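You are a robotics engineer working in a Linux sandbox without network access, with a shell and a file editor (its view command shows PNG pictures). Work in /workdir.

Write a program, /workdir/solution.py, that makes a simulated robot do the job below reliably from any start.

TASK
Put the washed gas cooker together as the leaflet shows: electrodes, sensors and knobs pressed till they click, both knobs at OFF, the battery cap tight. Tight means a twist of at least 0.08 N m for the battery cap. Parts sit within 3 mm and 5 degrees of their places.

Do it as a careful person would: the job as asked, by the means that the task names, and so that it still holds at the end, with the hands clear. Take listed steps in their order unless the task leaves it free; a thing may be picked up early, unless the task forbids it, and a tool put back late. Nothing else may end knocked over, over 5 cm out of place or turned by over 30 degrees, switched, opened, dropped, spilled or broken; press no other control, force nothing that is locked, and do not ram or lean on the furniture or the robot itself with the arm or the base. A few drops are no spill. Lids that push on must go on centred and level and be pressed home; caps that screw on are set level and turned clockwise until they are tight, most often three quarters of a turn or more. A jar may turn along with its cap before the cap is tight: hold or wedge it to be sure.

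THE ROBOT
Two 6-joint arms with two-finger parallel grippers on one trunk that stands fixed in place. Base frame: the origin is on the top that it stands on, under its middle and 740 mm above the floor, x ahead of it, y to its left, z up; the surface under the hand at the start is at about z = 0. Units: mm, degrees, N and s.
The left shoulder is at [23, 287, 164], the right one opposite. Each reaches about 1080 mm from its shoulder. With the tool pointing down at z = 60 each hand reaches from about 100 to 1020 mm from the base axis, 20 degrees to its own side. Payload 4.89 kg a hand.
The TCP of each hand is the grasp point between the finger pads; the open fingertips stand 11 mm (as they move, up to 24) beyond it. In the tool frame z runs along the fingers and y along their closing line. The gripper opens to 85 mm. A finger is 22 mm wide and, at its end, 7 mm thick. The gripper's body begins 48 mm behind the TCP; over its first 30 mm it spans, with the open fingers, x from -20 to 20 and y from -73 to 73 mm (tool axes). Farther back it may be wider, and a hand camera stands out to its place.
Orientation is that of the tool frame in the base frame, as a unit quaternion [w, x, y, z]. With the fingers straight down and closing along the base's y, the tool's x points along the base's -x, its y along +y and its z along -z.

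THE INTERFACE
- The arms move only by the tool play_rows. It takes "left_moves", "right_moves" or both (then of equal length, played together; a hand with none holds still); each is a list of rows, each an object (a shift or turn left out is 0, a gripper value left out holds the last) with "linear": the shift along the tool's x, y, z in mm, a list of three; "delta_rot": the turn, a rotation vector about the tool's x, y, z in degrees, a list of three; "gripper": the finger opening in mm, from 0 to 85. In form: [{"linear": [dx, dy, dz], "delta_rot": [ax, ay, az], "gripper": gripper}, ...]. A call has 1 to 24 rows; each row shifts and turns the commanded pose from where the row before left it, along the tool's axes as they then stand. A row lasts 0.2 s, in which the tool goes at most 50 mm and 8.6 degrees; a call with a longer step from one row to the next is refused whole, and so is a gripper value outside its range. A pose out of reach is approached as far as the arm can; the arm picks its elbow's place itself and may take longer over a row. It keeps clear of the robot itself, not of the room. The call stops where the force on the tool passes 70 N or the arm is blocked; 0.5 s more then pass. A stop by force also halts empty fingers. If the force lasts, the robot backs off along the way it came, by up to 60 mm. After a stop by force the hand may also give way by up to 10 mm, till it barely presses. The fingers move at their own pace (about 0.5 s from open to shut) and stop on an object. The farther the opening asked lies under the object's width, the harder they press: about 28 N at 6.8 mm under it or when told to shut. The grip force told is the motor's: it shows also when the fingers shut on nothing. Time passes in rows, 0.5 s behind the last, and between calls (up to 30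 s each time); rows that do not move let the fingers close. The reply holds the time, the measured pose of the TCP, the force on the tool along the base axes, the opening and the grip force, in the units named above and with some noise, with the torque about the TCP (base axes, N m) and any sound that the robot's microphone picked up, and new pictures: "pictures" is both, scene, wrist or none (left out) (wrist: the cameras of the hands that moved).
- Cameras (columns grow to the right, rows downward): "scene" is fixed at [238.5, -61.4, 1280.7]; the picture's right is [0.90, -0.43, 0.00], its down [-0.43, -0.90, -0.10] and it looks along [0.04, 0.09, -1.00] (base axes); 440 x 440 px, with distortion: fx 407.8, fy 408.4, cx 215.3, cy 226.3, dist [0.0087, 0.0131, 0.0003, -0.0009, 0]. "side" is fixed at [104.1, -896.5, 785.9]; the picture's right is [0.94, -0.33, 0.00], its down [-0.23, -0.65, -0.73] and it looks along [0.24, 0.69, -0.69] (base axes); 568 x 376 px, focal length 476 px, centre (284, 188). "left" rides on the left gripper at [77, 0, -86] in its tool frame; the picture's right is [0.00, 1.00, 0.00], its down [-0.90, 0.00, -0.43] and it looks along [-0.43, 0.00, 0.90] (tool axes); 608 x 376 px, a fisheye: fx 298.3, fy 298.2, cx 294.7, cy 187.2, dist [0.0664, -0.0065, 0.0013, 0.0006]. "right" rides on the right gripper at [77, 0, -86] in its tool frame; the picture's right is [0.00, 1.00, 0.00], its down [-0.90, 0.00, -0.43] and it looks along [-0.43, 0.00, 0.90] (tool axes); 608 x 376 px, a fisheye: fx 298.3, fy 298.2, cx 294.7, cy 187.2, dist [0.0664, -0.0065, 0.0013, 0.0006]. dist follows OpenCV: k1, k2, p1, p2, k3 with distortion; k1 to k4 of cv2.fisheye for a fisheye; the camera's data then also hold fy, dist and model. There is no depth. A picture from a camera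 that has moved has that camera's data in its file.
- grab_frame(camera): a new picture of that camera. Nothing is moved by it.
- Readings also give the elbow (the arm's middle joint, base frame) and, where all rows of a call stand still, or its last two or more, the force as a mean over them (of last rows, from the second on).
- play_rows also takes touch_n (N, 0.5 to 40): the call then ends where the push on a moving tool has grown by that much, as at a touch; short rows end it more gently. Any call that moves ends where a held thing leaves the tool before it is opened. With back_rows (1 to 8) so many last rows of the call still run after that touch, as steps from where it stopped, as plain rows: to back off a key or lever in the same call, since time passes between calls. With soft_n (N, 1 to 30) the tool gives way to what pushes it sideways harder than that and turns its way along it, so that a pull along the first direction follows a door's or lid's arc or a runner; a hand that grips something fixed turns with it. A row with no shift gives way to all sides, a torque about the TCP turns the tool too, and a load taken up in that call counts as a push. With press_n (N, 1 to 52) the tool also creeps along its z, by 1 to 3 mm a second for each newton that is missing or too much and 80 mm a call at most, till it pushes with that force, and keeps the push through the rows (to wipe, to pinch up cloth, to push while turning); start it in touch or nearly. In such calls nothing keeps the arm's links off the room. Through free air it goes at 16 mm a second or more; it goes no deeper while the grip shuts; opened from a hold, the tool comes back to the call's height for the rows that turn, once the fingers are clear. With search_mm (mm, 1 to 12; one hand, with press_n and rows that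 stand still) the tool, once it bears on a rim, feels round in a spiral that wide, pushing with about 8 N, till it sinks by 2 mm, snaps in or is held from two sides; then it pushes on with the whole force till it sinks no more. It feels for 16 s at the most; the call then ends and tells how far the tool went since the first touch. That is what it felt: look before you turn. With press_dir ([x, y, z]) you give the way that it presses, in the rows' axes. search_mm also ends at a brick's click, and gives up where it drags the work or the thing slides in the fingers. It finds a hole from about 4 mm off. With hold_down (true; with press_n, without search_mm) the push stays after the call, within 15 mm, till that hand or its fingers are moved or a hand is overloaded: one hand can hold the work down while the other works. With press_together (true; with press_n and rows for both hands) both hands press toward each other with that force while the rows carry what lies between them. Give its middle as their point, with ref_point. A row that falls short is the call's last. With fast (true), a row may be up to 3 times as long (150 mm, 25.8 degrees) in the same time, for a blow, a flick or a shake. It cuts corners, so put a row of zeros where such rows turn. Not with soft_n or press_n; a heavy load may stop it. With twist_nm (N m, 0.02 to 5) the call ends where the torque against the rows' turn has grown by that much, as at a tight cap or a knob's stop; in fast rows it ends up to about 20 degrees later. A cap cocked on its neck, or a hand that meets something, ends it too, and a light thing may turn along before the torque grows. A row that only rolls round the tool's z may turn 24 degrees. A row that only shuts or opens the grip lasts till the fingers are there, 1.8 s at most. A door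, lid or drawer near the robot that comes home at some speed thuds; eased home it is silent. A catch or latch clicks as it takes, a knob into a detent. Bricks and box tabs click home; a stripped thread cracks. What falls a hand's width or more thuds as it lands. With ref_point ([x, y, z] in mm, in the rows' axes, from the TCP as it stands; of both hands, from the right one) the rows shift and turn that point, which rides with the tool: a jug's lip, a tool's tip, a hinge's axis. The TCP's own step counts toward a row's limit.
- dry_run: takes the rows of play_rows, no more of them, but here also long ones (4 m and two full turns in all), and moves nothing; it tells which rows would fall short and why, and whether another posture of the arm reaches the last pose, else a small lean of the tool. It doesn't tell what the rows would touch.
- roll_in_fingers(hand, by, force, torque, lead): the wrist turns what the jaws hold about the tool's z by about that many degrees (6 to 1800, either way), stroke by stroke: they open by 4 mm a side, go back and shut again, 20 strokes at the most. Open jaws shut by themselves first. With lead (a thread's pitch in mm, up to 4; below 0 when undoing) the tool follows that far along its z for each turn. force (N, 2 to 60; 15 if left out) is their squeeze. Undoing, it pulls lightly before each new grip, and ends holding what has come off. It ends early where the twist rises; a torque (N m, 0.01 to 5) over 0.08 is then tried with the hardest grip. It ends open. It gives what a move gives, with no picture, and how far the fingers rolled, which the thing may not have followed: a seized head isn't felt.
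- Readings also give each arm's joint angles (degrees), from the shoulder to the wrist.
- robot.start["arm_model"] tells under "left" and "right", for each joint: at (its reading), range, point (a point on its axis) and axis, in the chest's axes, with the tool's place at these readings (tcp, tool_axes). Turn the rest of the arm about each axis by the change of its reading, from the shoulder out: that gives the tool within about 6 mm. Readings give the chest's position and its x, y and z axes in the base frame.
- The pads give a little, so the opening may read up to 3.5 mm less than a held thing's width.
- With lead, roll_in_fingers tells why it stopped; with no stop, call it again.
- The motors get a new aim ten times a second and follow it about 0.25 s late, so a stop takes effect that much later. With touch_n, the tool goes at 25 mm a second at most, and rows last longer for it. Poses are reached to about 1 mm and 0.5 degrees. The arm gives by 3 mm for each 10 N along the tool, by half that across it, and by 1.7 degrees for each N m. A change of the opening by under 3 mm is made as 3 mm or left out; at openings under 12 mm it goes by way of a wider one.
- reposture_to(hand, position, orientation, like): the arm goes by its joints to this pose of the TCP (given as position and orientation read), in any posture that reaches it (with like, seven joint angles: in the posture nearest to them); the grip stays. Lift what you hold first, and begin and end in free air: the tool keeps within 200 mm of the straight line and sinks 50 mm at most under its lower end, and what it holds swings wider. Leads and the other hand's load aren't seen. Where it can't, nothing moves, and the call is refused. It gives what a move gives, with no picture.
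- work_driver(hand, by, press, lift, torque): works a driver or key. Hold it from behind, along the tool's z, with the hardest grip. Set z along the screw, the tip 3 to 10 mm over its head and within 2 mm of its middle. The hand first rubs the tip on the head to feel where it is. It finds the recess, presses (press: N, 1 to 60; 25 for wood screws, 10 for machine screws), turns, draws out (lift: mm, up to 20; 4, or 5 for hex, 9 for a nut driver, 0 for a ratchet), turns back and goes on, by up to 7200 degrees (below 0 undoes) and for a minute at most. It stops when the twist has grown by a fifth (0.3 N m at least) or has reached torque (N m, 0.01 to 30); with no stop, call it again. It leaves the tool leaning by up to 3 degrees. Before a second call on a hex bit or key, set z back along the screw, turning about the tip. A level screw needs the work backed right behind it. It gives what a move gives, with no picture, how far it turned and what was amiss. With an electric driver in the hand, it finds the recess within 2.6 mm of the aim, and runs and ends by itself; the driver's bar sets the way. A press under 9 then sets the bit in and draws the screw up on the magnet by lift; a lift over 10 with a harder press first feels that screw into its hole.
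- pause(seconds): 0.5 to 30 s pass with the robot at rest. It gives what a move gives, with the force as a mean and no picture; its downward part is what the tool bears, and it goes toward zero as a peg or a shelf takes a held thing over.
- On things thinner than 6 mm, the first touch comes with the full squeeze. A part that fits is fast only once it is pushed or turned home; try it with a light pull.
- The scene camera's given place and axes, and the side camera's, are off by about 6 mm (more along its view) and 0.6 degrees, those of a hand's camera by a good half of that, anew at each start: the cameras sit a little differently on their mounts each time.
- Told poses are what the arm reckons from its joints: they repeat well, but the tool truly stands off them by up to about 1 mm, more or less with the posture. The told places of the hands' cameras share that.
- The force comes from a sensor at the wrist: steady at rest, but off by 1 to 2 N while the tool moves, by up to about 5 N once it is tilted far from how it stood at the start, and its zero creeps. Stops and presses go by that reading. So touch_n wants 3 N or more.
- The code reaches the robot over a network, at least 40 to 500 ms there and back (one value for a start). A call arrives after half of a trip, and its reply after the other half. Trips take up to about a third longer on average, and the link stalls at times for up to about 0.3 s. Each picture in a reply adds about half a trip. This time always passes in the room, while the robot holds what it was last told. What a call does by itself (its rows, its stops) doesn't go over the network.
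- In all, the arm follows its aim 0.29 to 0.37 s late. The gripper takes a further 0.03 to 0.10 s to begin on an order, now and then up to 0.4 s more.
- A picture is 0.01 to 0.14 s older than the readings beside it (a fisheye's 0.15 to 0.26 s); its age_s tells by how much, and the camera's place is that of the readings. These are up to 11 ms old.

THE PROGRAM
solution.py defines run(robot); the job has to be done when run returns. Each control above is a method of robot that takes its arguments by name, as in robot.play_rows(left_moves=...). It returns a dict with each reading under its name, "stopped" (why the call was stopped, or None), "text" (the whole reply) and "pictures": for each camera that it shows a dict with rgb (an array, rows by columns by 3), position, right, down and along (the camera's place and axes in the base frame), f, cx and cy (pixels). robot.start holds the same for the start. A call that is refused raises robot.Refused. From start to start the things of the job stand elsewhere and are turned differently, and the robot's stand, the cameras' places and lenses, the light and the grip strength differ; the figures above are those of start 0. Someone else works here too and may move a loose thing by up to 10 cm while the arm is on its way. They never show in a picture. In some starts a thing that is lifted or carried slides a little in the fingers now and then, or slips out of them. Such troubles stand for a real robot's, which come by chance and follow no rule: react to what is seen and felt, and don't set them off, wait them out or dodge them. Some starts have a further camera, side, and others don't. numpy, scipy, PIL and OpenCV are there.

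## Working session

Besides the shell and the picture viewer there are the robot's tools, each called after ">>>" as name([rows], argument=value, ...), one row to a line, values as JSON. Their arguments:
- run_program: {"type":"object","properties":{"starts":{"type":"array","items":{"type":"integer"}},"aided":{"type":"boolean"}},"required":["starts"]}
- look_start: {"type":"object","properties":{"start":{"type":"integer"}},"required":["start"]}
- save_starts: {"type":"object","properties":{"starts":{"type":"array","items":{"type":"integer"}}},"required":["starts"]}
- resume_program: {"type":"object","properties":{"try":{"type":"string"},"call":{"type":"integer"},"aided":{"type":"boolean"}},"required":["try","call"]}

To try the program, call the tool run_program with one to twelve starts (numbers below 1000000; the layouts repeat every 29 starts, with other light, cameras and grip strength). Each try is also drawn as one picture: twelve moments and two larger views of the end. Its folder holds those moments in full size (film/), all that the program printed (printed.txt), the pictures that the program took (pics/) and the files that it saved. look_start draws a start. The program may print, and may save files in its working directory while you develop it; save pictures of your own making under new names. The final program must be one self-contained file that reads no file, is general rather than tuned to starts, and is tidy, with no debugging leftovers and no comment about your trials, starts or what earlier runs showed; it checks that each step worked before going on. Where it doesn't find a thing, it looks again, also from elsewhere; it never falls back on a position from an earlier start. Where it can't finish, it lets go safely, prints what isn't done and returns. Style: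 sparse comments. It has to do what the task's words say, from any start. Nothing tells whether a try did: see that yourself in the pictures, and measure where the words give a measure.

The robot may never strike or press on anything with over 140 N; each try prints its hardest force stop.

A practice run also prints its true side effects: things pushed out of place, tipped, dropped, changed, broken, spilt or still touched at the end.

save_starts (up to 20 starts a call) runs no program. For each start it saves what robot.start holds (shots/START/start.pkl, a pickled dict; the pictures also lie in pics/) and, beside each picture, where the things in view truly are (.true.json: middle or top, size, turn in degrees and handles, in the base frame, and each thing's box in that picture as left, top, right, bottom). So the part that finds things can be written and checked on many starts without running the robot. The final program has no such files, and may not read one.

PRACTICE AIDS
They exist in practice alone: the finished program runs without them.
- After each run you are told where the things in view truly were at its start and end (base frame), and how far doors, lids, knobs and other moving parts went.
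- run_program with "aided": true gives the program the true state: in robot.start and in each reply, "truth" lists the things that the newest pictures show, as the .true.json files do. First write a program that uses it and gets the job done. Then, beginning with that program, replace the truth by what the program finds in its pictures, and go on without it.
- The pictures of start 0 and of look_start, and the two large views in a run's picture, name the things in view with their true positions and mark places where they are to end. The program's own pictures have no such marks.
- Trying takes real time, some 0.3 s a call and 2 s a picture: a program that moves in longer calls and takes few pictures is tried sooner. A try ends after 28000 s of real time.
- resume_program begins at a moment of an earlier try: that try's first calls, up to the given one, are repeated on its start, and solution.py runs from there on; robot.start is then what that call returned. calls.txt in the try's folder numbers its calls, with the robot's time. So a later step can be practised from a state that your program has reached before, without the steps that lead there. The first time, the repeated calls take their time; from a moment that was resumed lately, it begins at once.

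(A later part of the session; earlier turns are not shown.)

```bash
cd /workdir && cat src/h_scout.py src/hh_track.py
```

```text
# ---------------------------------------------------------------- looking round

class Scout:
    """Finds the cooker and the parts with the hands' cameras."""
    FOUND, SURE = 0.3, 0.45

    def __init__(self, bench):
        self.bench = bench
        self.mistaken = []

    def get_bearings(self):
        bench, start = self.bench, self.bench.robot.start
        views = [hand.view(start) for hand in bench.hands]
        for name in {'scene', 'side'} & set(start['pictures']):
            views.append(View(start['pictures'][name]))
            views[-1].hide_balls(np.vstack([hand.balls() for hand in bench.hands] + [MAST]))
        bench.cooker, _ = find_cooker(views, (300, -600), (620, 700), 4)
        cells, views = self.table_cells(), []
        wanted = np.ones(len(cells))
        for hand, least in zip(self.nearest_first(bench.hands, bench.cooker[:3, 3]), (18, 5)):
            bench.park(hand.other)
            self.calibrate(hand) or self.calibrate(hand, 30)
            if hand.calibrated:
                views += self.look_over(hand, cells, wanted, 225, least)
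        if not bench.ready_hands:
            raise Trouble('the cooker is not to be seen')
        self.identify(views, cells)
        for thing in bench.loose:
            if thing.score < self.SURE and thing in bench.things:
                bench.things.remove(thing)
                self.search(thing.middle, 50)
        if bench.missing():
            self.search()

    @staticmethod
    def nearest_first(hands, point):
        return sorted(hands, key=lambda hand: norm(hand.arm.base - point))

    def calibrate(self, hand, twist=0):
        """Looks at the cooker from three sides to learn both its place and how the camera sits on the hand."""
        bench, views = self.bench, []
        middle = bench.cooker[:3, 3]
        toward = compass(heading_of(hand.arm.base - middle))
        for yaw in np.array([90, 0, -90]) + twist:
            poses = bench.reachable(hand, [shift(*(middle + toward * d)[:2], 225) @ facing(yaw + t)
                                           for d in range(20, 270, 60) for t in (0, 20, -20)])
            if poses:
                with suppress(Trouble):
                    views.append(bench.travel(hand, poses[0][0], 85, look=True))
        if len(views) < 3:
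            return False

        def prepare(x):
            for view in views:
                view.remount(x[4:])

        C, _ = find_cooker(views, middle[:2] - 110, middle[:2] + 110, 2)
        x, met, seen = fit(views, cooker_edges, lambda x: C @ upright(*x[:4]), np.zeros(10),
                           (5, 5, 0.4, 2, 3, 3, 4, 0.4, 0.4, 0.4), (10, 8, 6, 4, 3, 2, 2, 1.5), prepare)
        print('calibrated', hand.side, np.round((C @ upright(*x[:4]))[:3, 3], 1), np.round(x[4:], 2), round(met, 2), round(seen, 2))  #D
        if met > 0.45:
            bench.move_cooker(C @ upright(*x[:4]))
            hand.mount, hand.calibrated = x[4:], True
        return met > 0.45

    def table_cells(self):
        bench = self.bench
        cells = Chart((10, -600), (780, 601), 25).points(5).reshape(-1, 3) + bench.cooker[1, 3] * Y
        local = apply(inverse(bench.cooker), cells)
        free = (np.abs(local[:, 1]) > 220) | (local[:, 0] < -140)
        for x, y, radius in [(*hand.arm.base[:2], 85) for hand in bench.hands] + [(0, 0, 75)]:
            free &= norm(cells[:, :2] - [x, y]) > radius
        return cells[free]

    def look_over(self, hand, cells, wanted, height, least):
        """Takes pictures as long as one shows enough of the cells that are still wanted."""
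        bench, views = self.bench, []
        low, high = cells.min(0) - bench.rng.uniform(0, 80, 3), cells.max(0) + 80
        options = bench.reachable(hand, [
            shift(x, y, height) @ facing(yaw) for x in np.arange(low[0], high[0], 80)
            for y in np.arange(low[1], high[1], 80) for yaw in range(0, 360, 45)])
        if not options or wanted.sum() < least:
            return views
        blank = View(bench.robot.start['pictures'][hand.side], hand.first_pose)
        blank.hide_fingers(85)
        covers = np.array([sharpness(blank.eye, spots).clip(0, 1) * blank.shows(spots) for spots in (
            apply(blank.tool @ inverse(T), cells) for T, _ in options)])
        while True:
            gains = covers @ wanted / (1 + np.abs(np.array([q for _, q in options]) - hand.joints).max(1) / 300)
            i = gains.argmax()
            if gains[i] < least:
                return views
            covers[i] = 0
            with suppress(Trouble):
                bench.park(hand.other)
                view = bench.travel(hand, options[i][0], 85, look=True)
                views.append(view)
                wanted *= 1 - 0.9 * sharpness(view.eye, cells).clip(0, 1) * self.of_table(view).shows(cells)

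    def of_table(self, view):
        return view.without(apply(self.bench.cooker, BODY))

    def wood_in(self, view):
        return tone_of(self.of_table(view), self.table_cells())

    def search(self, near=None, radius=150):
        """Looks afresh round a point, or over the whole table."""
        cells, views = self.table_cells(), []
        if near is not None:
            cells = cells[norm(cells[:, :2] - near[:2]) < radius]
        wanted = np.ones(len(cells))
        if len(cells):
            for hand in sorted(self.bench.ready_hands, key=lambda hand: hand.parked):
                views += self.look_over(hand, cells, wanted, *((200, 5) if near is None else (170, 2)))
            self.identify(views, cells)

    def look_down_on(self, hand, point, T):
        """A picture from right above a point, taken with the hand as near to the pose T as may be."""
        options = self.bench.reachable(hand, [
            shift(*point + compass(yaw) * 60 + height * Z) @ facing(yaw, lean) for height in (65, 100, 140)
            for yaw in range(0, 360, 20) for lean in (0, -20)])
        if not options:
            return None
        costs = [np.abs(q - hand.arm.joints(T)).max() + 2 * P[2, 3] - 500 * (P[2, 2] < -0.99) for P, q in options]
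        return self.bench.travel(hand, options[np.argmin(costs)][0], look=True)

    def spot(self, thing, view):
        """Where a picture shows a lying part that may have rolled or turned a little; and how well."""
        kind, middle, view.wood = thing.kind, thing.middle, self.wood_in(view)
        restings = [shift(z=middle[2] - kind.shape.radius) @ T for T in kind.restings()[:24]]
        poses = Search([view], middle[:2] - 60, middle[:2] + 60).candidates(
            kind, restings, lambda xy: norm(xy - middle[:2]) < 12, 1)
        return max((judge(Thing(kind, T), [view]) for T in [thing.pose] + poses), key=lambda found: found[1] or 0)

    def vacant(self, xy):
        bench = self.bench
        local = apply(inverse(bench.cooker), np.dstack([xy, 0 * xy[..., 0]]))
        free = (np.abs(local[..., 1]) > PLATE[0, 1] + 2) | (local[..., 0] < -PLATE[0, 0] - 2)
        free &= np.abs(xy[..., 1] - bench.cooker[1, 3]) < 595
        for x, y, bore, radius, _ in [post for t in bench.loose for post in t.kind.posts(t.pose)]:
            window = np.ix_(np.abs(xy[:, 0, 0] - x) < radius, np.abs(xy[0, :, 1] - y) < radius)
            away = norm(xy[window] - [x, y])
            free[window] &= (away > radius) | (away < bore)
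        return free

    def perches(self, kind, views):
        """Where a slim part may be if it is not on the table: in the rack, or lying on another part."""
        poses = []
        for host in self.bench.loose:
            if host.kind is RACK:
                holes = [(0, 0, 4)] if kind is BATTERY else [(0, y, 9) for y in RACK_HOLES]
                poses += [host.pose @ shift(*hole) for hole in holes]
            if kind is not BATTERY and not isinstance(host.kind, Rod) and host.kind.shape.bore < 30:
                corners = apply(host.pose, host.kind.hull())
                search = Search(views, corners.min(0)[:2] - 30, corners.max(0)[:2] + 30)
                restings = [shift(z=corners[:, 2].max()) @ T for T in kind.restings()]
                poses += search.candidates(kind, restings, lambda xy: host.kind.bears(host.pose, xy), 2)
        return poses

    def identify(self, views, cells):
        """Forgets the things that have left their places, and seeks all that are missing."""
        bench, views = self.bench, [self.of_table(view) for view in views]
        low, high = cells.min(0)[:2] - 40, cells.max(0)[:2] + 40
        for thing in bench.loose:
            if norm((cells - thing.middle)[:, :2]).min() < 30 and (judge(thing, views)[1] or 1) < 0.15:
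                print('  gone', thing.kind.name, np.round(thing.middle), judge(thing, views)[1])  #D
                bench.things.remove(thing)
        search = Search(views, low, high)
        self.seek([kind for kind in bench.missing() if not isinstance(kind, Rod)], views, search)
        self.seek([kind for kind in bench.missing() if kind is BATTERY], views, search)
        known = [apply(thing.pose, piece) for thing in bench.loose for piece in thing.kind.pieces()]
        self.seek([kind for kind in bench.missing() if kind in PINS], views,
                  Search([view.without(*known) for view in views], low, high))
        print('  missing', [k.name for k in bench.missing()], len(views))  #D

    def seek(self, wanted, views, search):
        """Shares the spots where something seems to be among the wanted kinds, so that they fit best in all."""
        sites = []
        for kind in dict.fromkeys(wanted):
            for T in search.candidates(kind, kind.restings(), self.vacant, 10 if kind in PINS else 6):
                self.note_site(sites, Thing(kind, T), search.views, 0.7 if kind is BATTERY and tilt_of(T) > 45 else 1)
            for T in self.perches(kind, views) if isinstance(kind, Rod) else []:
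                self.note_site(sites, Thing(kind, T), views, 0.9)
        scores = np.array([[site[kind].score if kind in site else 0 for site in sites] for kind in wanted], ndmin=2)
        for i, j in zip(*linear_sum_assignment(scores, maximize=True)):
            if scores[i, j] > 0:
                self.bench.add(sites[j][wanted[i]])
                t = self.bench.things[-1]; print('  found', t.kind.name, np.round(t.middle), round(heading_of(t.pose[:3, 2 * t.lying])), round(t.score, 2))  #D

    def credit(self, thing):
        """A guess counts for less where the hand has gone for such a part in vain."""
        return 0.8 ** sum(other.kind is thing.kind and thing.beside(other) for other in self.mistaken)

    def note_site(self, sites, thing, views, trust):
        """A site holds, for each kind of part, the best guess at one spot."""
        thing.pose, score = judge(thing, views)
        thing.score = trust * (score or 0) * self.credit(thing)
        if thing.score > self.FOUND and not any(thing.beside(t) for t in self.bench.loose if isinstance(t.kind, Rod)):
            site = next((site for site in sites if any(map(thing.beside, site.values()))), None)
            if site is None:
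                sites.append({thing.kind: thing})
            elif thing.kind not in site or thing.score > site[thing.kind].score:
                site[thing.kind] = thing


# ---------------------------------------------------------------- parts that have gone astray

class Tracker(Scout):
    """Finds a part again that was moved or has fallen, and may lie any way up, on the table or on the cooker."""
    LEAD, FALLEN, PLAIN = 0.17, 0.35, 0.52
    fruitless = 0

    def seek_again(self, thing, mistaken=False):
        bench = self.bench
        self.mistaken += [copy.copy(thing)] * mistaken
        if bench.over_cooker(thing.middle) or thing.perched or thing.overturned:
            return self.hunt(thing)
        lacking = bench.missing().count(thing.kind)
        bench.things.remove(thing)
        self.search(thing.middle)
        if bench.missing().count(thing.kind) > lacking:
            self.examine(thing.kind, thing.middle)

    def hunt(self, thing, keep=False):
        self.bench.things.remove(thing)
        if not self.examine(thing.kind, thing.middle):
            self.bench.add(thing) if keep else self.comb(thing.kind, thing.middle, 330)

    def search_everywhere(self, kind):
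        """Each search that fails makes the next one less choosy."""
        self.search()
        if not any(thing.kind is kind for thing in self.bench.loose):
            if not self.comb(kind, self.bench.cooker[:3, 3], 1500):
                self.fruitless += 1
                self.mistaken.clear()

    def comb(self, kind, centre, radius):
        """Looks over the table round a point, then over the cooker; tells whether the part turned up."""
        bench, cells, views = self.bench, self.table_cells(), []
        cells = cells[norm((cells - centre)[:, :2]) < radius]
        wanted = np.ones(len(cells))
        for hand in sorted(bench.ready_hands, key=lambda hand: hand.parked):
            views += self.look_over(hand, cells, wanted, 200, 3)
        bench.robot.note_hunt(self, 'comb', kind, centre, len(views))  #D
        tiles = np.unique(((cells - centre)[:, :2] / 240).round(), axis=0) * 240 + centre[:2]
        leads = [lead for tile in tiles for lead in self.fallen(kind, views, tile, on_cooker=False)]
        halves = [apply(bench.cooker, burner.centre * Y) for burner in BURNERS]
        return self.follow_up(leads, views, 4) or any(
            self.examine(kind, half) for half in halves if norm((half - centre)[:2]) < radius)

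    def examine(self, kind, spot):
        """Looks at a spot from all sides; tells whether the part lies about there."""
        views = self.look_round(spot)
        self.bench.robot.note_hunt(self, 'examine', kind, spot, len(views))  #D
        leads = self.fallen(kind, views, spot[:2])
        if leads and leads[0].score > self.PLAIN and norm((leads[0].middle - spot)[:2]) < 80:
            self.bench.add(leads[0])
            return True
        return self.follow_up(leads, views, 2)

    def follow_up(self, leads, views, count):
        """Takes more pictures of the likeliest leads, and settles for the best if they bear it out."""
        spots, found = [], []
        for lead in sorted(leads, key=lambda lead: -lead.score):
            if len(spots) < count and lead.score > self.LEAD and all(norm(lead.middle - spot) > 30 for spot in spots):
                spots.append(lead.middle)
                views = views + self.look_round(lead.middle, 45)
                self.bench.robot.note_hunt(self, 'verify', lead.kind, lead.middle, len(views))  #D
                found += self.fallen(lead.kind, views, lead.middle[:2], 30)[:1]
                if found and found[-1].score > self.PLAIN:
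                    break
        best = max(found, key=lambda thing: thing.score, default=None)
        if best and best.score > self.FALLEN - 0.05 * self.fruitless:
            self.bench.add(best)
            return True
        return False

    def look_round(self, spot, turned=0):
        bench, views = self.bench, []
        height = 185 if bench.over_cooker(spot, 60) else 150
        hands = sorted(bench.ready_hands, key=lambda hand: hand.parked)
        for extra, hand in itertools.product((turned, turned + 45, turned + 22), hands):
            sides = heading_of(hand.arm.base - spot) + extra + np.array([-135, -45, 45, 135])
            for side in sides if len(views) < 3 else ():
                options = bench.reachable(hand, [
                    shift(*(spot + compass(side) * away + compass(side + twist) * 77)[:2], height + rise)
                    @ facing(side + twist) for rise in (0, 45, 90) for away in (100, 55, 10, 150, 200)
                    for twist in (180, 150, 210, 115, 245)[:3 + 2 * (away < 150)]])
                with suppress(Trouble):
                    bench.park(hand.other)
                    views += [bench.travel(hand, T, 85, look=True) for T, _ in options[:1]]
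        return views

    def unexplained(self, view):
        """The view without the edges of all that is known to be there."""
        bench, whole, view = self.bench, view, view.without()
        view.whole = whole
        known = [(bench.cooker, cooker_edges), (bench.cooker @ shift(z=-PLATE_HEIGHT), lambda eye: PLATE_RIM[
            np.sum(np.cross(PLATE_RIM[:, 3:], Z) * (eye - PLATE_RIM[:, :3]), 1) < 0])]
        for T, edges in known + [(thing.pose, thing.edges) for thing in bench.things]:
            rows = moved(T, edges(apply(inverse(T), view.eye)))
            ends = [view.project(rows[:, :3] + half * rows[:, 3:]) for half in (-2.5, 2.5)]
            cv2.polylines(view.free, np.stack(ends, 1).round().astype(np.int32), False, 0, 3)
        return view

    def relief(self, xy, reach):
        """How high whatever is known reaches, within some way of each point of a chart."""
        bench, pitch = self.bench, xy[1, 0, 0] - xy[0, 0, 0]
        heights = np.float32(PLATE_HEIGHT) * bench.over_cooker(xy, reach)
        for x, y, _, radius, top in sorted(bench.posts().tolist(), key=lambda post: post[4]):
            column, row = np.int32(([x, y] - xy[0, 0]) / pitch).tolist()[::-1]
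            heights = np.maximum(heights, cv2.circle(0 * heights, (column, row), int((radius + reach) / pitch), top, -1))
        return heights

    def fallen(self, kind, views, spot, reach=130, on_cooker=True):
        """Guesses at where the part lies round a spot, the best first."""
        bench, found, size = self.bench, [], max(kind.shape.radius, kind.shape.height / 2)
        views = [view for view in views if norm(view.eye[:2] - spot) < 400]
        for view in views:
            view.wood = self.wood_in(view)
        views = [self.unexplained(view) for view in views]
        wide = size > 40  # such a part may hang over the cooker's edge
        floors = (0, (0, 8, 16, 28, 40) if wide else (0, 8, 16)), (PLATE_HEIGHT, (0, 6, 14, 22, 32, 40))
        for floor, rises in floors[:1 + on_cooker]:
            def allowed(xy, props):
                local = (xy - bench.cooker[:2, 3]) @ bench.cooker[:2, :2]
                behind = (local[..., 0] > PLATE[0, 0] + size * wide) & (np.abs(local[..., 1]) < 250)
                there = bench.over_cooker(xy) if floor else ~bench.over_cooker(xy, -size * wide) & ~behind
                propped = self.relief(xy, size + 3) >= floor + np.reshape(props, (-1, 1, 1))
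                return (np.abs(xy - spot).max(-1) < reach) & there & propped

            some = views if floor or wide else [view.without(apply(bench.cooker, PLATE)) for view in views]
            search = Search(some, spot - reach - size - 10, spot + reach + size + 10, floor + np.arange(2, 170, 4))
            poses = [bench.cooker @ seat.pose for seat in bench.seats if floor and seat.kind is kind and not seat.thing]
            poses = [T for T in poses if norm(T[:2, 3] - spot) < reach]
            for tilt, attitudes in kind.tumblings().items() if some else ():
                restings = [shift(z=floor + rise) @ T for rise in rises for T in attitudes]
                props = [max(rise - 3, 3 * (0 < tilt < 90)) for rise in rises for _ in attitudes]
                poses += search.candidates(kind, restings, lambda xy: allowed(xy, props), {0: 6, 90: 10}.get(tilt, 3))
            found += [(self.weigh(Thing(kind, T), some), some) for T in poses]
        found.sort(key=lambda pair: -pair[0].score)
        found = sorted((self.weigh(thing, some, 14) if i < 2 and thing.score > 0.15 else thing
                        for i, (thing, some) in enumerate(found)), key=lambda thing: -thing.score)
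        for t in found[:3]: print('  fallen?', np.round(t.middle), 'tilt', round(tilt_of(t.pose)), round(t.score, 2), getattr(t, 'why', ''))  #D
        return found

    def footing(self, thing):
        """Less than 1 if the part could not rest so: if it floats, overhangs its props, or sinks into them."""
        bench, points = self.bench, apply(thing.pose, thing.kind.surface())
        room = Room(bench.posts(), [bench.body()], MAST, 0)
        gaps = room.clearance(np.column_stack([points, np.zeros(len(points))])[:, None])
        props = cv2.convexHull(points[gaps < max(gaps.min(), 0) + 2.5, :2].astype(np.float32))
        overhang = -cv2.pointPolygonTest(props, tuple(thing.middle[:2]), True)
        nested = any(seat.kind is thing.kind and gap(bench.cooker @ seat.pose, thing.pose)[0] < 15 for seat in bench.seats)
        thing.feet = gaps.min(), overhang, nested  #D
        balanced = thing.kind in PINS and not thing.lying and not nested
        return (np.interp(gaps.min(), (-8, -3.5, 2.5, 7), (1 if nested else 0.4, 1, 1, 0.3)) * 0.75 ** balanced
                * np.interp(overhang, (4, 12), (1, 0.5)))

    @staticmethod
    def evidence(thing, views):
        """How well the views bear a part out, all of them: one alone is easily deceived."""
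        met, seen = np.transpose([agreement(view, thing.kind.edges, thing.pose) for view in views])
        weights = np.minimum(seen, 0.6) + 1e-3
        colour = np.average([colour_match(thing.kind, thing.pose, view.whole) for view in views], weights=weights)
        met = np.exp(np.average(np.log(met + 0.03), weights=weights)) - 0.03
        thing.why = [met, weights.sum(), colour]  #D
        return met * min(weights.sum() / 2, 1) ** 0.4 * (0.15 + 0.85 * colour) ** 0.4

    def weigh(self, thing, views, shakes=0):
        """Fits a part in all six degrees of freedom, either way up, and scores it. Shaking gets it out of a fit
        that is only nearly right."""
        kind, views, rng = thing.kind, best_views(thing, views, 8, 0.1, 0.12), self.bench.rng
        centre, loose = shift(z=kind.shape.height / 2), np.array([3, 3, 3, 12, 12, 0.001 if kind.round else 10])
        if len(views) < 2:
            return replace(thing, score=0)

        def nudged(T, x):
            return T @ centre @ frame(x[:3], x[3:]) @ inverse(centre)

        def fitted(T, spans=(4, 3, 2, 1.5, 1.5)):
            return nudged(T, fit(views, kind.edges, lambda x: nudged(T, x), np.zeros(6), loose, spans)[0])

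        def rated(T):
            guess = Thing(kind, T)
            guess.score = self.evidence(guess, views) * self.footing(guess) * self.credit(guess)
            stem = np.mean([stem_contrast(view, T) for view in views]) if kind in PINS and guess.lying else 0
            guess.why = np.round([*guess.why, *guess.feet, stem], 2)  #D
            return guess.score * (0.9 if guess.overturned else 1) * (1 + 1.5 * min(stem, 0.5)), rng.uniform(), guess

        rough = fitted(thing.pose, (18, 14, 12, 9, 7, 5, 4, 3)[4 * (kind.shape.radius < 40):])
        best = max(rated(fitted(T)) for T in kind.alikes(rough))
        for shake in rng.normal(0, 1, (shakes, 6)) * loose * np.repeat([0.6, min(0.5, 20 / kind.shape.radius)], 3):
            starts = kind.alikes(best[2].pose)[:2]
            best = max(best, rated(fitted(nudged(starts[rng.integers(len(starts))], shake))))
        guess = best[2]
        guess.pose = self.at_rest(guess)
        if kind is KNOB and tilt_of(guess.pose) < 30:
            guess.pose = line_up_knob(views[0].whole, guess.pose)[0]
        return guess

    @staticmethod
    def at_rest(thing):
        """The pose set level if it is nearly so, and down on the table or the plate if it nearly touches it."""
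        kind, axis = thing.kind, thing.pose[:3, 2]
        tilt = tilt_of(thing.pose)
        tilt = next((level for level in (0, 90, 180) if abs(tilt - level) < 5), tilt)
        spin = turn(Z, 180) if kind.round else np.eye(4)
        T = turn(Z, heading_of(axis)) @ turn(Y, tilt) @ spin
        if not kind.round:
            T = T @ turn(Z, heading_of((inverse(T) @ thing.pose)[:3, 0]))
        T = shift(*thing.middle) @ T @ shift(z=-kind.shape.height / 2)
        lowest = wrap(apply(T, kind.corners())[:, 2].min(), PLATE_HEIGHT)
        return shift(z=-lowest) @ T if abs(lowest) < 2.5 else T
```

```bash
cd /workdir && cat src/i_plan.py src/g_bench.py src/f_hand.py
```

```text
# ---------------------------------------------------------------- choosing a grip

@dataclass
class Plan:
    """A hand takes a thing from the pose start to the pose end: to its seat if direct, else to a spot on the table."""
    thing: Thing
    hand: Hand
    hold: Hold
    start: np.ndarray
    end: np.ndarray
    cost: float
    direct: bool = True

    def adopt(self):
        """A round thing is planned for in turned poses; this hands the turn over to the hold."""
        twist = inverse(self.thing.pose) @ self.start
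        self.hold, self.start, self.end = self.hold.turned(twist), self.thing.pose, self.end @ inverse(twist)
        return self


class Planner:
    def __init__(self, bench):
        self.bench = bench

    def options(self, kind, holds):
        """Each hold for each hand, with a long or a short approach, and its cost; the cheapest first."""
        options = [(hold.cost + cost + 4 * (not hand.other.parked), replace(hold, back=back), hand) for hold in holds
                   for back, cost in ((kind.look_back, 0), (22, 12)) for hand in self.bench.ready_hands]
        return sorted(options, key=lambda option: option[0])

    def ease(self, hand, thing, hold, poses):
        """A cost for gripping the thing at each pose, with the ways there and back: infinite without room."""
        costs, ways = np.full(len(poses), np.inf), {}
        for i, T in enumerate(np.array(poses) @ hold.pose):
            stops = T, T @ shift(z=-18), T @ shift(z=-hold.back), shift(z=50) @ T
            way = list(itertools.takewhile(lambda q: q is not None, map(hand.arm.joints, stops)))
            if len(way) == 4 and np.ptp(way, axis=0).max() < 60:
                ways[i] = way
        if ways:
            Q, room = np.array(list(ways.values())), self.bench.room(hand, thing, other_parked=True)
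            balls = np.vstack([hand_balls(hold.width), hand_balls(hold.opening)[4:]])
            clear = arm_clearance(hand.arm, Q.reshape(-1, 6), balls, room, landing=True).reshape(-1, 4).min(1)
            roll = np.abs(Q[:, 0, 5])
            strain = roll / 70 + np.maximum(roll - 155, 0) / 2 + np.abs(Q[:, 0, 1]) / 30
            costs[list(ways)] = np.where(clear > 0.8, 40 / np.clip(clear, 0.8, 14) + strain, np.inf)
        return costs

    def direct(self, thing, goal, starts=None, start_costs=0):
        """The easiest way to take a thing, where it is or from one of the starts, to its goal. May be None."""
        kind, best = thing.kind, None
        starts = thing.turned() if starts is None else starts
        ends = np.array([goal @ turn(Z, a) for a in kind.turns])
        for cost, hold, hand in self.options(kind, kind.holds(Thing(kind, starts[0]))):
            if best and cost + 6 > best.cost:
                break
            picks = self.ease(hand, thing, hold, starts) + start_costs
            if cost + picks.min() + 3 >= (best.cost if best else np.inf):
                continue
            places = self.ease(hand, thing, hold.carrying, shift(z=kind.drop) @ ends)
            keyed = kind is KNOB and len(starts) == len(ends)
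            i, j = [np.argmin(picks + places)] * 2 if keyed else (np.argmin(picks), np.argmin(places))
            cost += picks[i] + places[j]
            if cost < (best.cost if best else np.inf):
                best = Plan(thing, hand, hold, starts[i], ends[j], cost)
        return best

    def free_spots(self, thing, near):
        """Places on the table with room round them (x, y, z, cost), the best first."""
        bench = self.bench
        grid = np.array(list(itertools.product(range(130, 700, 20), range(-520, 521, 20), [0])), float)
        grid[:, 1] += bench.cooker[1, 3]
        room = bench.room(bench.hands[0], thing, floor=-np.inf)
        room.balls = np.vstack([MAST] + [hand.arm.column + [0, 0, 0, 90] for hand in bench.hands])
        probes = np.column_stack([grid, np.full(len(grid), max(thing.kind.shape.radius, 17) + 20)])
        room_left = room.clearance(probes[:, None]) + 20
        costs, spots = norm(grid - near) / 60 + np.maximum(45 - room_left, 0) / 2, []
        for i in np.argsort(costs):
            if len(spots) < 18 and room_left[i] > 12 and all(norm(grid[i] - spot[:3]) > 70 for spot in spots):
                spots.append(np.r_[grid[i], costs[i]])
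        return np.reshape(spots, (-1, 4))

    def landings(self, plan, spots, tilt=0):
        """The poses in which the plan's hand can set its thing down on the spots, and their costs."""
        kind = plan.thing.kind
        rests = [LYING] if plan.thing.lying else [shift()]
        if tilt:
            fingers = plan.hold.pose[:3, 2]
            rests = [turn(Y, tilt) @ turn(Z, a - heading_of(fingers)) for a in (0, 180)]
        poses = np.array([upright(*spot[:3], yaw) @ kind.laid(rest)
                          for spot in spots for rest in rests for yaw in range(0, 360, 30)]).reshape(-1, 4, 4)
        costs = self.ease(plan.hand, plan.thing, plan.hold.carrying, shift(z=2.5 + kind.drop) @ poses)
        costs += np.repeat(spots[:, 3], 12 * len(rests))
        return poses[costs < np.inf], costs[costs < np.inf]

    def somewhere(self, plan):
        """A pose on the table for a thing that the hand has to get rid of."""
        spots = self.free_spots(plan.thing, plan.hand.pose[:3, 3])
        for tilt in (0, 30, 60, 90, 180):
            poses, costs = self.landings(plan, spots, tilt)
            if len(poses):
                return poses[costs.argmin()]
        return plan.start

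    def picks(self, thing, goal, holds, count):
        """The easiest ways to grip a thing."""
        picks, starts = [], thing.turned()
        for cost, hold, hand in self.options(thing.kind, holds):
            if len(picks) >= count and cost + 3 > picks[count - 1].cost:
                break
            costs = self.ease(hand, thing, hold, starts) + cost
            if costs.min() < np.inf:
                picks.append(Plan(thing, hand, hold, starts[costs.argmin()], goal, costs.min(), direct=False))
                picks.sort(key=lambda plan: plan.cost)
        return picks[:count]

    def by_way_of_table(self, thing, goal):
        """A way to move a thing to a spot on the table from which it can be taken to its goal. May be None."""
        spots = self.free_spots(thing, (thing.middle + goal[:3, 3]) / 2)
        picks = self.picks(thing, goal, thing.kind.shifting_holds(thing), 5)
        if thing.lying and not picks:
            picks = self.picks(thing, goal, thing.kind.shifting_holds(thing, self.bench.rng), 5)
        for plan, some in itertools.product(picks, (spots[:6], spots[6:])):
            poses, costs = self.landings(plan, some)
            onward = len(poses) and self.direct(thing, goal, poses, costs)
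            if onward:
                return replace(plan, end=onward.start, cost=plan.cost + onward.cost)
        return None

    def clearing(self, thing):
        """A way to take away a loose neighbour that leaves no room for the fingers. May be None."""
        def distance(other):
            return min(norm(thing.middle[:2] - post[:2]) - post[3] for post in other.kind.posts(other.pose))

        for other in sorted(self.bench.loose, key=distance):
            racked = isinstance(other.kind, Rod) and not other.lying and other.pose[2, 3] > 2
            if distance(other) < thing.kind.shape.radius + 50 and other is not thing and other.kind is not RACK and not racked:
                spots = self.free_spots(other, other.middle)
                spots = spots[norm(spots[:, :2] - thing.middle[:2]) > other.kind.shape.radius + 110]
                for plan in self.picks(other, None, other.kind.shifting_holds(other), 4):
                    poses, costs = self.landings(plan, spots, 180 * other.overturned)
                    if len(poses):
                        return replace(plan, end=poses[costs.argmin()])
        return None

    def turning_over(self, thing):
        """A way to stand an overturned thing on its edge, leaning so that it falls right way up. May be None."""
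        if thing.lying or tilt_of(thing.pose) < 25:
            return None
        spots = self.free_spots(thing, thing.middle)[:8]
        picks = self.picks(thing, None, thing.kind.shifting_holds(thing), 40)
        for tilt, plan in itertools.product((50, 62, 72, 90, 180), picks):
            poses, costs = self.landings(plan, spots, tilt)
            if len(poses) and (tilt < 180 or thing.pose[2, 3] > thing.kind.shape.height + 5):
                return replace(plan, end=poses[costs.argmin()])
        return None


# ---------------------------------------------------------------- the table and getting about on it

class Bench:
    """What is known of the table, and the arms that move over it."""

    def __init__(self, robot):
        readings = dict(robot.start)
        self.robot = robot
        self.hands = left, right = [Hand(robot, side, readings) for side in ('left', 'right')]
        left.other, right.other = right, left
        self.cooker = None
        self.things = []
        self.seats = seats()
        self.span = [-565, 628]
        self.rng = np.random.default_rng(0)

    @property
    def loose(self):
        return [t for t in self.things if not t.seated and all(t is not hand.held for hand in self.hands)]

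    @property
    def ready_hands(self):
        return [hand for hand in self.hands if hand.calibrated]

    def missing(self):
        kinds = [RACK] + [seat.kind for seat in self.seats]
        for thing in self.things:
            kinds.remove(thing.kind)
        return kinds

    def add(self, thing):
        """The hands keep to the stretch of the table that the parts take up; beyond it are wall and clutter."""
        self.things.append(thing)
        y, reach = thing.middle[1] - self.cooker[1, 3], thing.kind.shape.radius + 12
        self.span = [min(self.span[0], y - reach), max(self.span[1], y + reach)]

    def move_cooker(self, C):
        self.cooker = C
        for seat in self.seats:
            if seat.thing:
                seat.thing.pose = C @ seat.pose

    def over_cooker(self, points, margin=0):
        local = (points[..., :2] - self.cooker[:2, 3]) @ self.cooker[:2, :2]
        return np.all(np.abs(local) < PLATE[0, :2] + margin, -1)

    def posts(self, without=None):
        return np.array([post for shape, p in FITTINGS for post in shape.posts(apply(self.cooker, p))]
                        + [post for t in self.things if t is not without for post in t.kind.posts(t.pose)])

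    def body(self):
        return block(self.cooker, self.cooker[2, 3], (X, PLATE[0]), (Y, PLATE[0]), (-X, PLATE[2]), (-Y, PLATE[2]))

    def room(self, hand, without=None, other_parked=False, floor=0):
        x, y = self.cooker[:2, 3]
        blocks = [self.body(),
                  block(shift(x + 158, y), 290, ((-0.88, 0, 0.47), 0 * X), (Y, 235 * Y), (-Y, -235 * Y)),
                  block(shift(x + 385), 2000, (-X, 0 * X)),
                  block(shift(y=max(y + self.span[1], 525)), 2000, (-Y, 0 * Y)),
                  block(shift(y=y + self.span[0]), 140, (Y, 0 * Y), (-X, 200 * X))]
        other = hand.other.balls(PARKED if other_parked else None)
        return Room(self.posts(without), blocks, np.vstack([other + [0, 0, 0, 22], MAST]), floor)

    def reachable(self, hand, poses):
        """The poses that an open hand can take with room to spare, and their joint angles."""
        pairs = [(T, q) for T, q in zip(poses, map(hand.arm.joints, poses)) if q is not None]
        if not pairs:
            return []
        room = self.room(hand, other_parked=True)
        clear = arm_clearance(hand.arm, np.array([q for _, q in pairs]), hand_balls(85), room)
        return list(itertools.compress(pairs, clear > 20))

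    def travel(self, hand, goal, grip=None, look=False):
        """Goes to a pose by a way that keeps well above the table."""
        q, room = hand.arm.joints(goal), self.room(hand, hand.held, floor=40)
        balls = np.vstack([hand_balls(max(hand.width, grip or 0)), hand.load])
        stations = None if q is None else plan_path(
            hand.arm, hand.joints, q, lambda Q: arm_clearance(hand.arm, Q, balls, room), self.rng)
        if stations is None:
            raise Trouble(f'the {hand.side} arm finds no way')
        reply = hand.follow(stations, goal, grip=grip, **(dict(rest=2, pictures='wrist') if look else {}))
        if not reply['stopped'] and 6 < gap(goal, hand.pose)[0] < 15:
            reply = hand.straight(goal, rest=2)
        if gap(goal, hand.pose)[0] > 8:
            raise Trouble(f'the {hand.side} arm was stopped on its way')
        return hand.view(reply) if look else None

    def park(self, hand):
        if not hand.parked:
            self.travel(hand, hand.arm.tool(PARKED))


# ---------------------------------------------------------------- driving a hand

PARKED = np.array([-22., -22, 55, 33, 90, 0])


class Hand:
    """One arm with its gripper and camera. Rows are relative to the commanded pose, aim; wake is where the hand
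    was just before its last stop."""

    def __init__(self, robot, side, readings):
        self.robot, self.side, self.readings = robot, side, readings
        self.arm = Arm(robot.start['arm_model'][side], np.array(robot.start['chest position']))
        self.aim = self.wake = self.first_pose = self.pose
        self.lever = -apply(inverse(View(robot.start['pictures'][side]).told), self.pose[:3, 3])
        self.mount, self.calibrated = np.zeros(6), False
        self.held = self.in_hand = self.other = None
        self.clicked = False

    def read(self, name):
        return self.readings[f'{self.side}_{name}']

    @property
    def pose(self):
        T = frame(self.read('position'))
        T[:3, :3] = Rotation.from_quat(np.roll(self.read('orientation'), -1)).as_matrix()
        return T

    @property
    def joints(self):
        return np.delete(self.read('joint angles'), 2)

    @property
    def parked(self):
        return np.abs(self.joints - PARKED).max() < 3

    @property
    def width(self):
        return self.read('width')

    @property
    def force(self):
        return np.array(self.read('contact_force'))

    @property
    def load(self):
        points = apply(self.in_hand, self.held.kind.hull()) if self.held else np.zeros((0, 3))
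        return np.column_stack([points, np.zeros(len(points))])

    @property
    def lost(self):
        """Whether the fingers have shut further than the held thing would let them."""
        return self.width < 0.5 * min(self.held.kind.thickness, 16)

    def carry(self, thing, in_hand=None):
        self.held, self.in_hand = thing, in_hand

    def balls(self, q=None):
        groups = self.arm.balls(self.joints if q is None else q, hand_balls(self.width))
        balls = np.vstack([g[0] for g in groups] + [self.arm.column])
        return balls[balls[:, 3] > 8]

    def note(self, reply):
        self.clicked |= any(sound in reply.get('heard', '') for sound in ('snap', 'click'))
        self.readings.update({k: v for k, v in reply.items() if k.startswith(('left_', 'right_'))})
        return reply

    def play(self, poses=(), rest=0, grip=None, **options):
        """Plays rows through the poses, then rests for some rows. It ends early at a stop."""
        poses = list(poses)
        poses += [poses[-1] if poses else self.aim] * rest
        for i in range(0, len(poses), 24):
            stations = [self.aim] + poses[i:i + 24]
            steps = [inverse(A) @ B for A, B in zip(stations, stations[1:])]
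            rows = [{'linear': D[:3, 3].round(4).tolist(), 'delta_rot': rotvec_of(D).round(4).tolist()} for D in steps]
            if grip is not None:
                rows[0]['gripper'] = float(np.clip(grip, 0, 85))
            given = {k: v for k, v in options.items() if k != 'pictures' or i + 24 >= len(poses)}
            reply = self.note(self.robot.play_rows(**{f'{self.side}_moves': rows}, **given))
            far, turned = gap(stations[-1], self.pose)
            if reply['stopped'] or far > 6 or turned > 4:
                self.aim = self.pose
                self.wake = stations[max(np.argmin([gap(T, self.aim)[0] for T in stations]) - 2, 0)]
                break
            self.aim = self.wake = stations[-1]
        return reply

    def settle(self):
        """In free air the commanded pose is where the hand is, but for a little scatter."""
        far, turned = gap(self.aim, self.pose)
        self.aim = between(self.aim, self.pose, 0.3 if far < 1.3 else 0.9, 0.2 if turned < 0.8 else 0.9)

    def grip(self, width):
        return self.play(rest=1, grip=width)

    def press(self, force, **options):
        """Presses straight down."""
        reply = self.play(rest=8, press_n=force, press_dir=(-self.aim[2, :3]).tolist(), **options)
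        self.aim = self.pose
        return reply

    def roll(self, **options):
        reply = self.note(self.robot.roll_in_fingers(hand=self.side, force=15, **options))
        self.aim = self.pose
        return reply

    def straight(self, goal, step=20, **options):
        reply = self.play(line(self.aim, goal, step), **options)
        if not reply['stopped'] and gap(goal, self.pose)[0] < 6:
            self.settle()
        return reply

    def exactly(self, goal, within=0.6, step=20):
        """Goes straight to a pose in free air, and once more if the hand came to rest beside it."""
        self.straight(goal, step, rest=1)
        for _ in range(3):
            far, turned = norm((self.pose - goal)[:2, 3]), gap(goal, self.pose)[1]
            if far < within and turned < 0.8:
                break
            self.play([shift(z=2.5) @ goal, goal], rest=1)
            self.settle()

    def follow(self, stations, goal, **options):
        """Goes along a joint-space path that ends at the pose goal, easing in and out."""
        dense = [self.arm.tool(q) for q in joint_path(stations, 0.4)[1:-1]] + [goal]
        gaps = np.array([gap(A, B) for A, B in zip([self.aim] + dense, dense)])
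        used = np.cumsum(np.max(gaps / [44, 7.6], 1))
        marks = np.r_[0.4, np.linspace(1.1, used[-1] - 1.1, int(max(used[-1] - 2.2, 0) + 2)), used[-1] - 0.4]
        marks = np.sort(marks[(marks > 0) & (marks < used[-1])])
        poses = [self.aim]
        for T in [dense[i] for i in np.searchsorted(used, marks)] + [goal]:
            poses += line(poses[-1], T, 49, 8.4)
        reply = self.play(poses[1:], **options)
        far, turned = gap(goal, self.pose)
        if far < 6 and turned < 4:
            self.settle()
        return reply

    def view(self, reply=None):
        if not reply or self.side not in reply['pictures']:
            reply = self.play(rest=2, pictures='wrist')
        view = View(reply['pictures'][self.side], self.pose)
        view.told[:3, 3] = view.tool[:3, 3] + view.told[:3, :3] @ self.lever  # so that camera and fingers agree
        view.remount(self.mount)
        view.hide_fingers(self.width)
        near, far, _ = self.arm.balls(self.joints, hand_balls(self.width))
        view.hide_balls(np.vstack([near[0], far[0, :6], self.arm.column, self.other.balls(), MAST]))
        return view
```

```bash
cd /workdir && grep -n "batter" runs/021_start19/debug.txt | head -5; awk '/battery/{f=1} f' runs/021_start19/debug.txt | head -120 | cut -c1-200
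```

```text
19:  found battery cap [ 129. -117.   12.] 0 0.91
20:  found battery [ 259. -129.   25.] 0 0.7
375:== 16 battery 0 # 361 1176.3
382:battery: the left arm was stopped on its way
383:== 16 battery 1 # 367 1188.9
  found battery cap [ 129. -117.   12.] 0 0.91
  found battery [ 259. -129.   25.] 0 0.7
  found flame sensor [275. -66.   4.] -87 0.76
  found flame sensor [184. -46.   4.] -107 0.67
  found spark electrode [268.  95.   4.] -67 0.59
  found spark electrode [279.  35.   4.] -83 0.51
  missing [] 19
== 0 flame sensor 0 # 34 155.3
  plan direct left [184. -46.   4.] tilt 90 3.3 9 22 [-97. 131.  17.] 34.9 [501.  74.  68.] 0
  look [187.9 -30.2   4.4] [1.1 0.3] 0.77 [1.26 0.61] False
   #39 play_rows {'touch_n': 3} stopped in row 15 (left hand): the force on the tool changed by as much as was asked; the commanded pose now l 
  at [ 0.  -0.3  0.2] [ 0.7 -0.1  1.6]
  shut [-0.  -0.2  0.1] [0.9 0.2 1.3] 8.7
   #41 play_rows {'touch_n': 10} stopped in row 7 (left hand): the held thing left the tool; the commanded pose is now the measured one 
  lifted [ 0.6 -0.4  0.2] 0.0 29
flame sensor: it slipped out of the fingers
== 0 flame sensor 1 # 41 204.7
  LOST at [183. -46.  24.]
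  hunt examine flame sensor [183. -46.  24.] 4 # 47 cpu 35
  fallen? [181. -44.   4.] tilt 90 0.66 [ 0.67  2.4   0.95 -1.25 -3.81  0.    0.42]
  fallen? [313. -99.  64.] tilt 79 0.25 [ 0.45  1.66  0.15 -3.21 -4.23  0.    0.19]
  fallen? [235.  -2.  17.] tilt 90 0.19 [ 0.33  2.4   0.37 -5.09 -4.4   0.    0.03]
  plan direct left [181. -44.   4.] tilt 90 3.3 9 55 [-86. 138.  15.] 32.9 [501.  74.  68.] 0
  look [188.  -29.    4.4] [0.6 0. ] 0.67 [1.12 0.59] False
   #51 play_rows {'touch_n': 3} stopped in row 15 (left hand): the force on the tool changed by as much as was asked; the commanded pose now l 
  at [0.3 0.4 0.2] [ 0.5 -0.7  1.6]
  shut [0.4 0.5 0.1] [ 0.4 -0.5  1.4] 8.7
  lifted [ 1.2 -0.7  0. ] 8.7 50
  in hand [ 0.1  0.1 -0. ] 0.67 slid [-0.2  0.5 -4.8] 0.58 8.7
  cooker [-0.2 -0.2  0.6] [-0.02 -0.    0.03] 0.73 0.66
   #58 play_rows {'touch_n': 4} stopped in row 8 (left hand): the force on the tool changed by as much as was asked; the commanded pose now li 
  down [-0.2 -0.1  2. ] [-2.9  1.2  0.9] 8.7 False
   #59 play_rows {'press_n': 24, 'press_dir': [-0.9401343249221775, -0.0034231835607114736, 0.34078693184661724]} None {'heard': 'snap'}
  pressed [-0.1  0.   0. ] [-7.   1.7 22.7] 8.7 True
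  cooker [-0.3 -0.2  0.5] [-0.06 -0.02  0.07] 0.74 0.82
  seated [-0.2  0.2  0.3] [-0. -0. -0.] 0.66 0.79
== 1 flame sensor 0 # 61 270.5
  plan shift left [275. -66.   4.] tilt 90 7.2 33 55 [ -4. 180.   0.] 41.1 [ 438. -269.    4.] 90
  look [274.7 -49.5   4.4] [0.5 0.3] 0.66 [0.89 0.5 ] False
   #65 play_rows {'touch_n': 3} stopped in row 14 (left hand): the force on the tool changed by as much as was asked; the commanded pose now l 
  at [-0.4 -0.1  0.9] [0.2 0.3 1.3]
  shut [-0.4 -0.1 -0.3] [ 0.1 -0.2  0.5] 32.8
  lifted [ 0.4  0.1 -0.6] 32.8 50
   #71 play_rows {'touch_n': 3} stopped in row 12 (left hand): the force on the tool changed by as much as was asked; the commanded pose now l 
  set down [-0.3  0.2 -0.2] [ 0.4 -0.1  1. ] 32.8
== 1 flame sensor 1 # 73 304.5
  plan direct right [ 430. -283.    4.] tilt 90 1.7 9 55 [-79. 136.  17.] 14.7 [ 501. -127.   68.] 0
  look [ 433.1 -264.6    4.4] [6.6 0.7] 0.73 [1.13 0.69] False
   #79 play_rows {'touch_n': 3} stopped in row 15 (right hand): the force on the tool changed by as much as was asked; the commanded pose now  
  at [0.3 0.3 0.2] [-0.2 -1.   0.6]
  shut [0.3 0.3 0.2] [-0.4 -1.   0.1] 8.7
  lifted [-0.6 -0.9 -1.1] 8.7 50
  in hand [ 0.   0.2 -0. ] 0.52 slid [ 0.   0.4 -5.6] 0.52 8.7
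  cooker [-0.2  0.5  0.7] [ 0.03  0.1  -0.04] 0.67 0.68
   #85 play_rows {'touch_n': 4} stopped in row 8 (right hand): the force on the tool changed by as much as was asked; the commanded pose now l 
  down [0.1 0.3 1.1] [-0.1 -0.9  0.7] 8.7 False
   #86 play_rows {'press_n': 24, 'press_dir': [-0.9056225261065142, 0.0003080178650361476, 0.4240845969066207]} None {'heard': 'snap'}
  pressed [-0.2  0.7 -1.3] [-6.1 -0.9 21.6] 8.7 True
  cooker [-0.2  0.5  0.7] [ 0.04  0.12 -0.  ] 0.68 0.87
  seated [-0.4  0.   0.1] [0. 0. 0.] 0.52 0.54
== 2 spark electrode 0 # 88 349.0
  plan shift right [279.  35.   4.] tilt 90 8.0 33 55 [-11. 170.   1.] 42.1 [142. -57.   4.] 90
  look [276.4  51.8   4.4] [0.7 2.7] 0.53 [0.76 0.51] False
   #92 play_rows {'touch_n': 3} stopped in row 16 (right hand): the force on the tool changed by as much as was asked; the commanded pose now  
  at [0.4 0.2 1.1] [-0.7 -0.3  1.2]
  shut [ 0.4  0.  -0.1] [-0.9 -0.4  0.9] 32.8
  lifted [-0.9  0.2  0.2] 32.8 50
   #98 play_rows {'touch_n': 3} stopped in row 12 (right hand): the force on the tool changed by as much as was asked; the commanded pose now  
  set down [ 0.8 -0.2 -0.2] [0.3 0.2 0.8] 32.8
== 2 spark electrode 1 # 100 392.4
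  plan direct left [150. -43.   4.] tilt 90 1.7 9 55 [143.  82. -32.] 14.9 [500. 129.  68.] 0
  look [146.  -58.4   4.4] [4.4 1.9] 0.55 [1.41 0.55] False
   #107 play_rows {'touch_n': 3} stopped in row 15 (left hand): the force on the tool changed by as much as was asked; the commanded pose now l 
  at [ 0.7 -1.   0.1] [-1.1  1.   0.5]
  shut [ 0.7 -1.1  0.1] [-1.1  0.5  0.5] 9.2
  lifted [-1.   0.8 -0.5] 9.2 50
  in hand [ 0.5  0.2 -0. ] 0.4 slid [ 0.1  0.3 -4.2] 0.52 8.7
  cooker [-0.3 -0.2  0.4] [-0.04 -0.04  0.12] 0.73 0.72
   #113 play_rows {'touch_n': 4} stopped in row 8 (left hand): the force on the tool changed by as much as was asked; the commanded pose now li 
  down [ 0.5 -0.2  3. ] [-2.1  1.3  1.9] 8.7 False
   #114 play_rows {'press_n': 24, 'press_dir': [-0.9058529870716671, -0.00033587874777196713, 0.42359208325794384]} None {'heard': 'snap'}
  pressed [ 0.5 -0.3  1.7] [-5.6  0.7 22.8] 8.7 True
  cooker [-0.1 -0.2  0.5] [-0.06 -0.03  0.07] 0.74 0.88
  seated [-0.7  0.1  0.5] [-0. -0.  0.] 0.58 0.54
== 3 spark electrode 0 # 116 439.5
  plan shift left [268.  95.   4.] tilt 90 8.0 33 55 [-34. 167.   3.] 43.3 [484. 269.   4.] 90
  look [261.  109.8   4.4] [0.9 0.5] 0.59 [0.84 0.46] False
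   #120 play_rows {'touch_n': 3} stopped in row 14 (left hand): the force on the tool changed by as much as was asked; the commanded pose now l 
  at [-0.5 -0.4  1. ] [ 0.4 -0.1  0.8]
  shut [-0.8 -0.5 -0.2] [0.5 0.  0.2] 32.8
  lifted [ 0.6  0.4 -0.3] 32.8 50
   #127 play_rows {'touch_n': 3} stopped in row 12 (left hand): the force on the tool changed by as much as was asked; the commanded pose now l 
  set down [ 0.4 -0.2  0. ] [-0.1  0.2  0.8] 32.8
== 3 spark electrode 1 # 129 479.1
  plan direct left [470. 277.   4.] tilt 90 1.7 9 55 [ 40. 150.  -9.] 13.7 [500. -82.  68.] 0
  look [486.9 272.3   4.4] [4.4 2.9] 0.77 [1.3  0.57] False
   #134 play_rows {'touch_n': 3} stopped in row 15 (left hand): the force on the tool changed by as much as was asked; the commanded pose now l 
  at [ 0.4 -0.1  0.3] [1.  1.  1.5]
  shut [ 0.5 -0.2  0.2] [0.7 0.8 1.3] 8.7
  lifted [0.6 0.9 0.1] 8.7 50
  in hand [ 0.4  0.1 -0.1] 0.49 slid [-0.2  0.6 -5. ] 0.56 8.7
  cooker [-0.4 -0.2  0.4] [-0.03  0.   -0.03] 0.72 0.29
   #139 play_rows {'touch_n': 4} stopped in row 8 (left hand): the force on the tool changed by as much as was asked; the commanded pose now li 
  down [0.2 0.3 2.7] [-3.2  1.4  1.7] 8.7 False
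   #140 play_rows {'press_n': 24, 'press_dir': [-0.9049563744184674, -0.002455721460743965, 0.42549727358878575]} None {'heard': 'snap'}
  pressed [-0.1 -0.4  1.2] [-9.3  4.  25. ] 8.7 True
  cooker [-0.7 -0.2 -0.1] [-0.03 -0.01  0.04] 0.69 0.48
  seated [-0.4  0.   0. ] [0. 0. 0.] 0.67 0.61
== 4 large spill ring 0 # 142 516.2
  plan direct left [350. 315.   7.] tilt 0 0 5 85 [ 68. 163.  11.] 16.8 [473. 101.  61.] 0
  look [350.3 315.9  -0. ] [0.5 0. ] 0.68  False
  at [-0.  -0.5  0.2] [0.3 0.  0.8]
  shut [-0.2 -0.3 -1.5] [-0.3 -0.8  5. ] 12.9
  lifted [ 0.3  0.  -0.5] 6.4 93
  hang [-0.  -0.1  1.8 -0.6 -0.4  0.2] 0.69 5.9
  cooker [0.4 0.6 0.1] [ 0.01 -0.01  0.11] 0.69 0.34
   #150 play_rows {'touch_n': 4} stopped in row 13 (left hand): the force on the tool changed by as much as was asked; the commanded pose now l 
  down [ 0.5  0.  -1.1] [ 1.1 -1.1  2.3] 5.9 False
  pressed [ 0.3  0.2 -1.2] [0.9 0.2 4.6] 5.9 False
  cooker [0.4 0.6 0.2] [ 0.01 -0.01  0.14] 0.58 0.44
```

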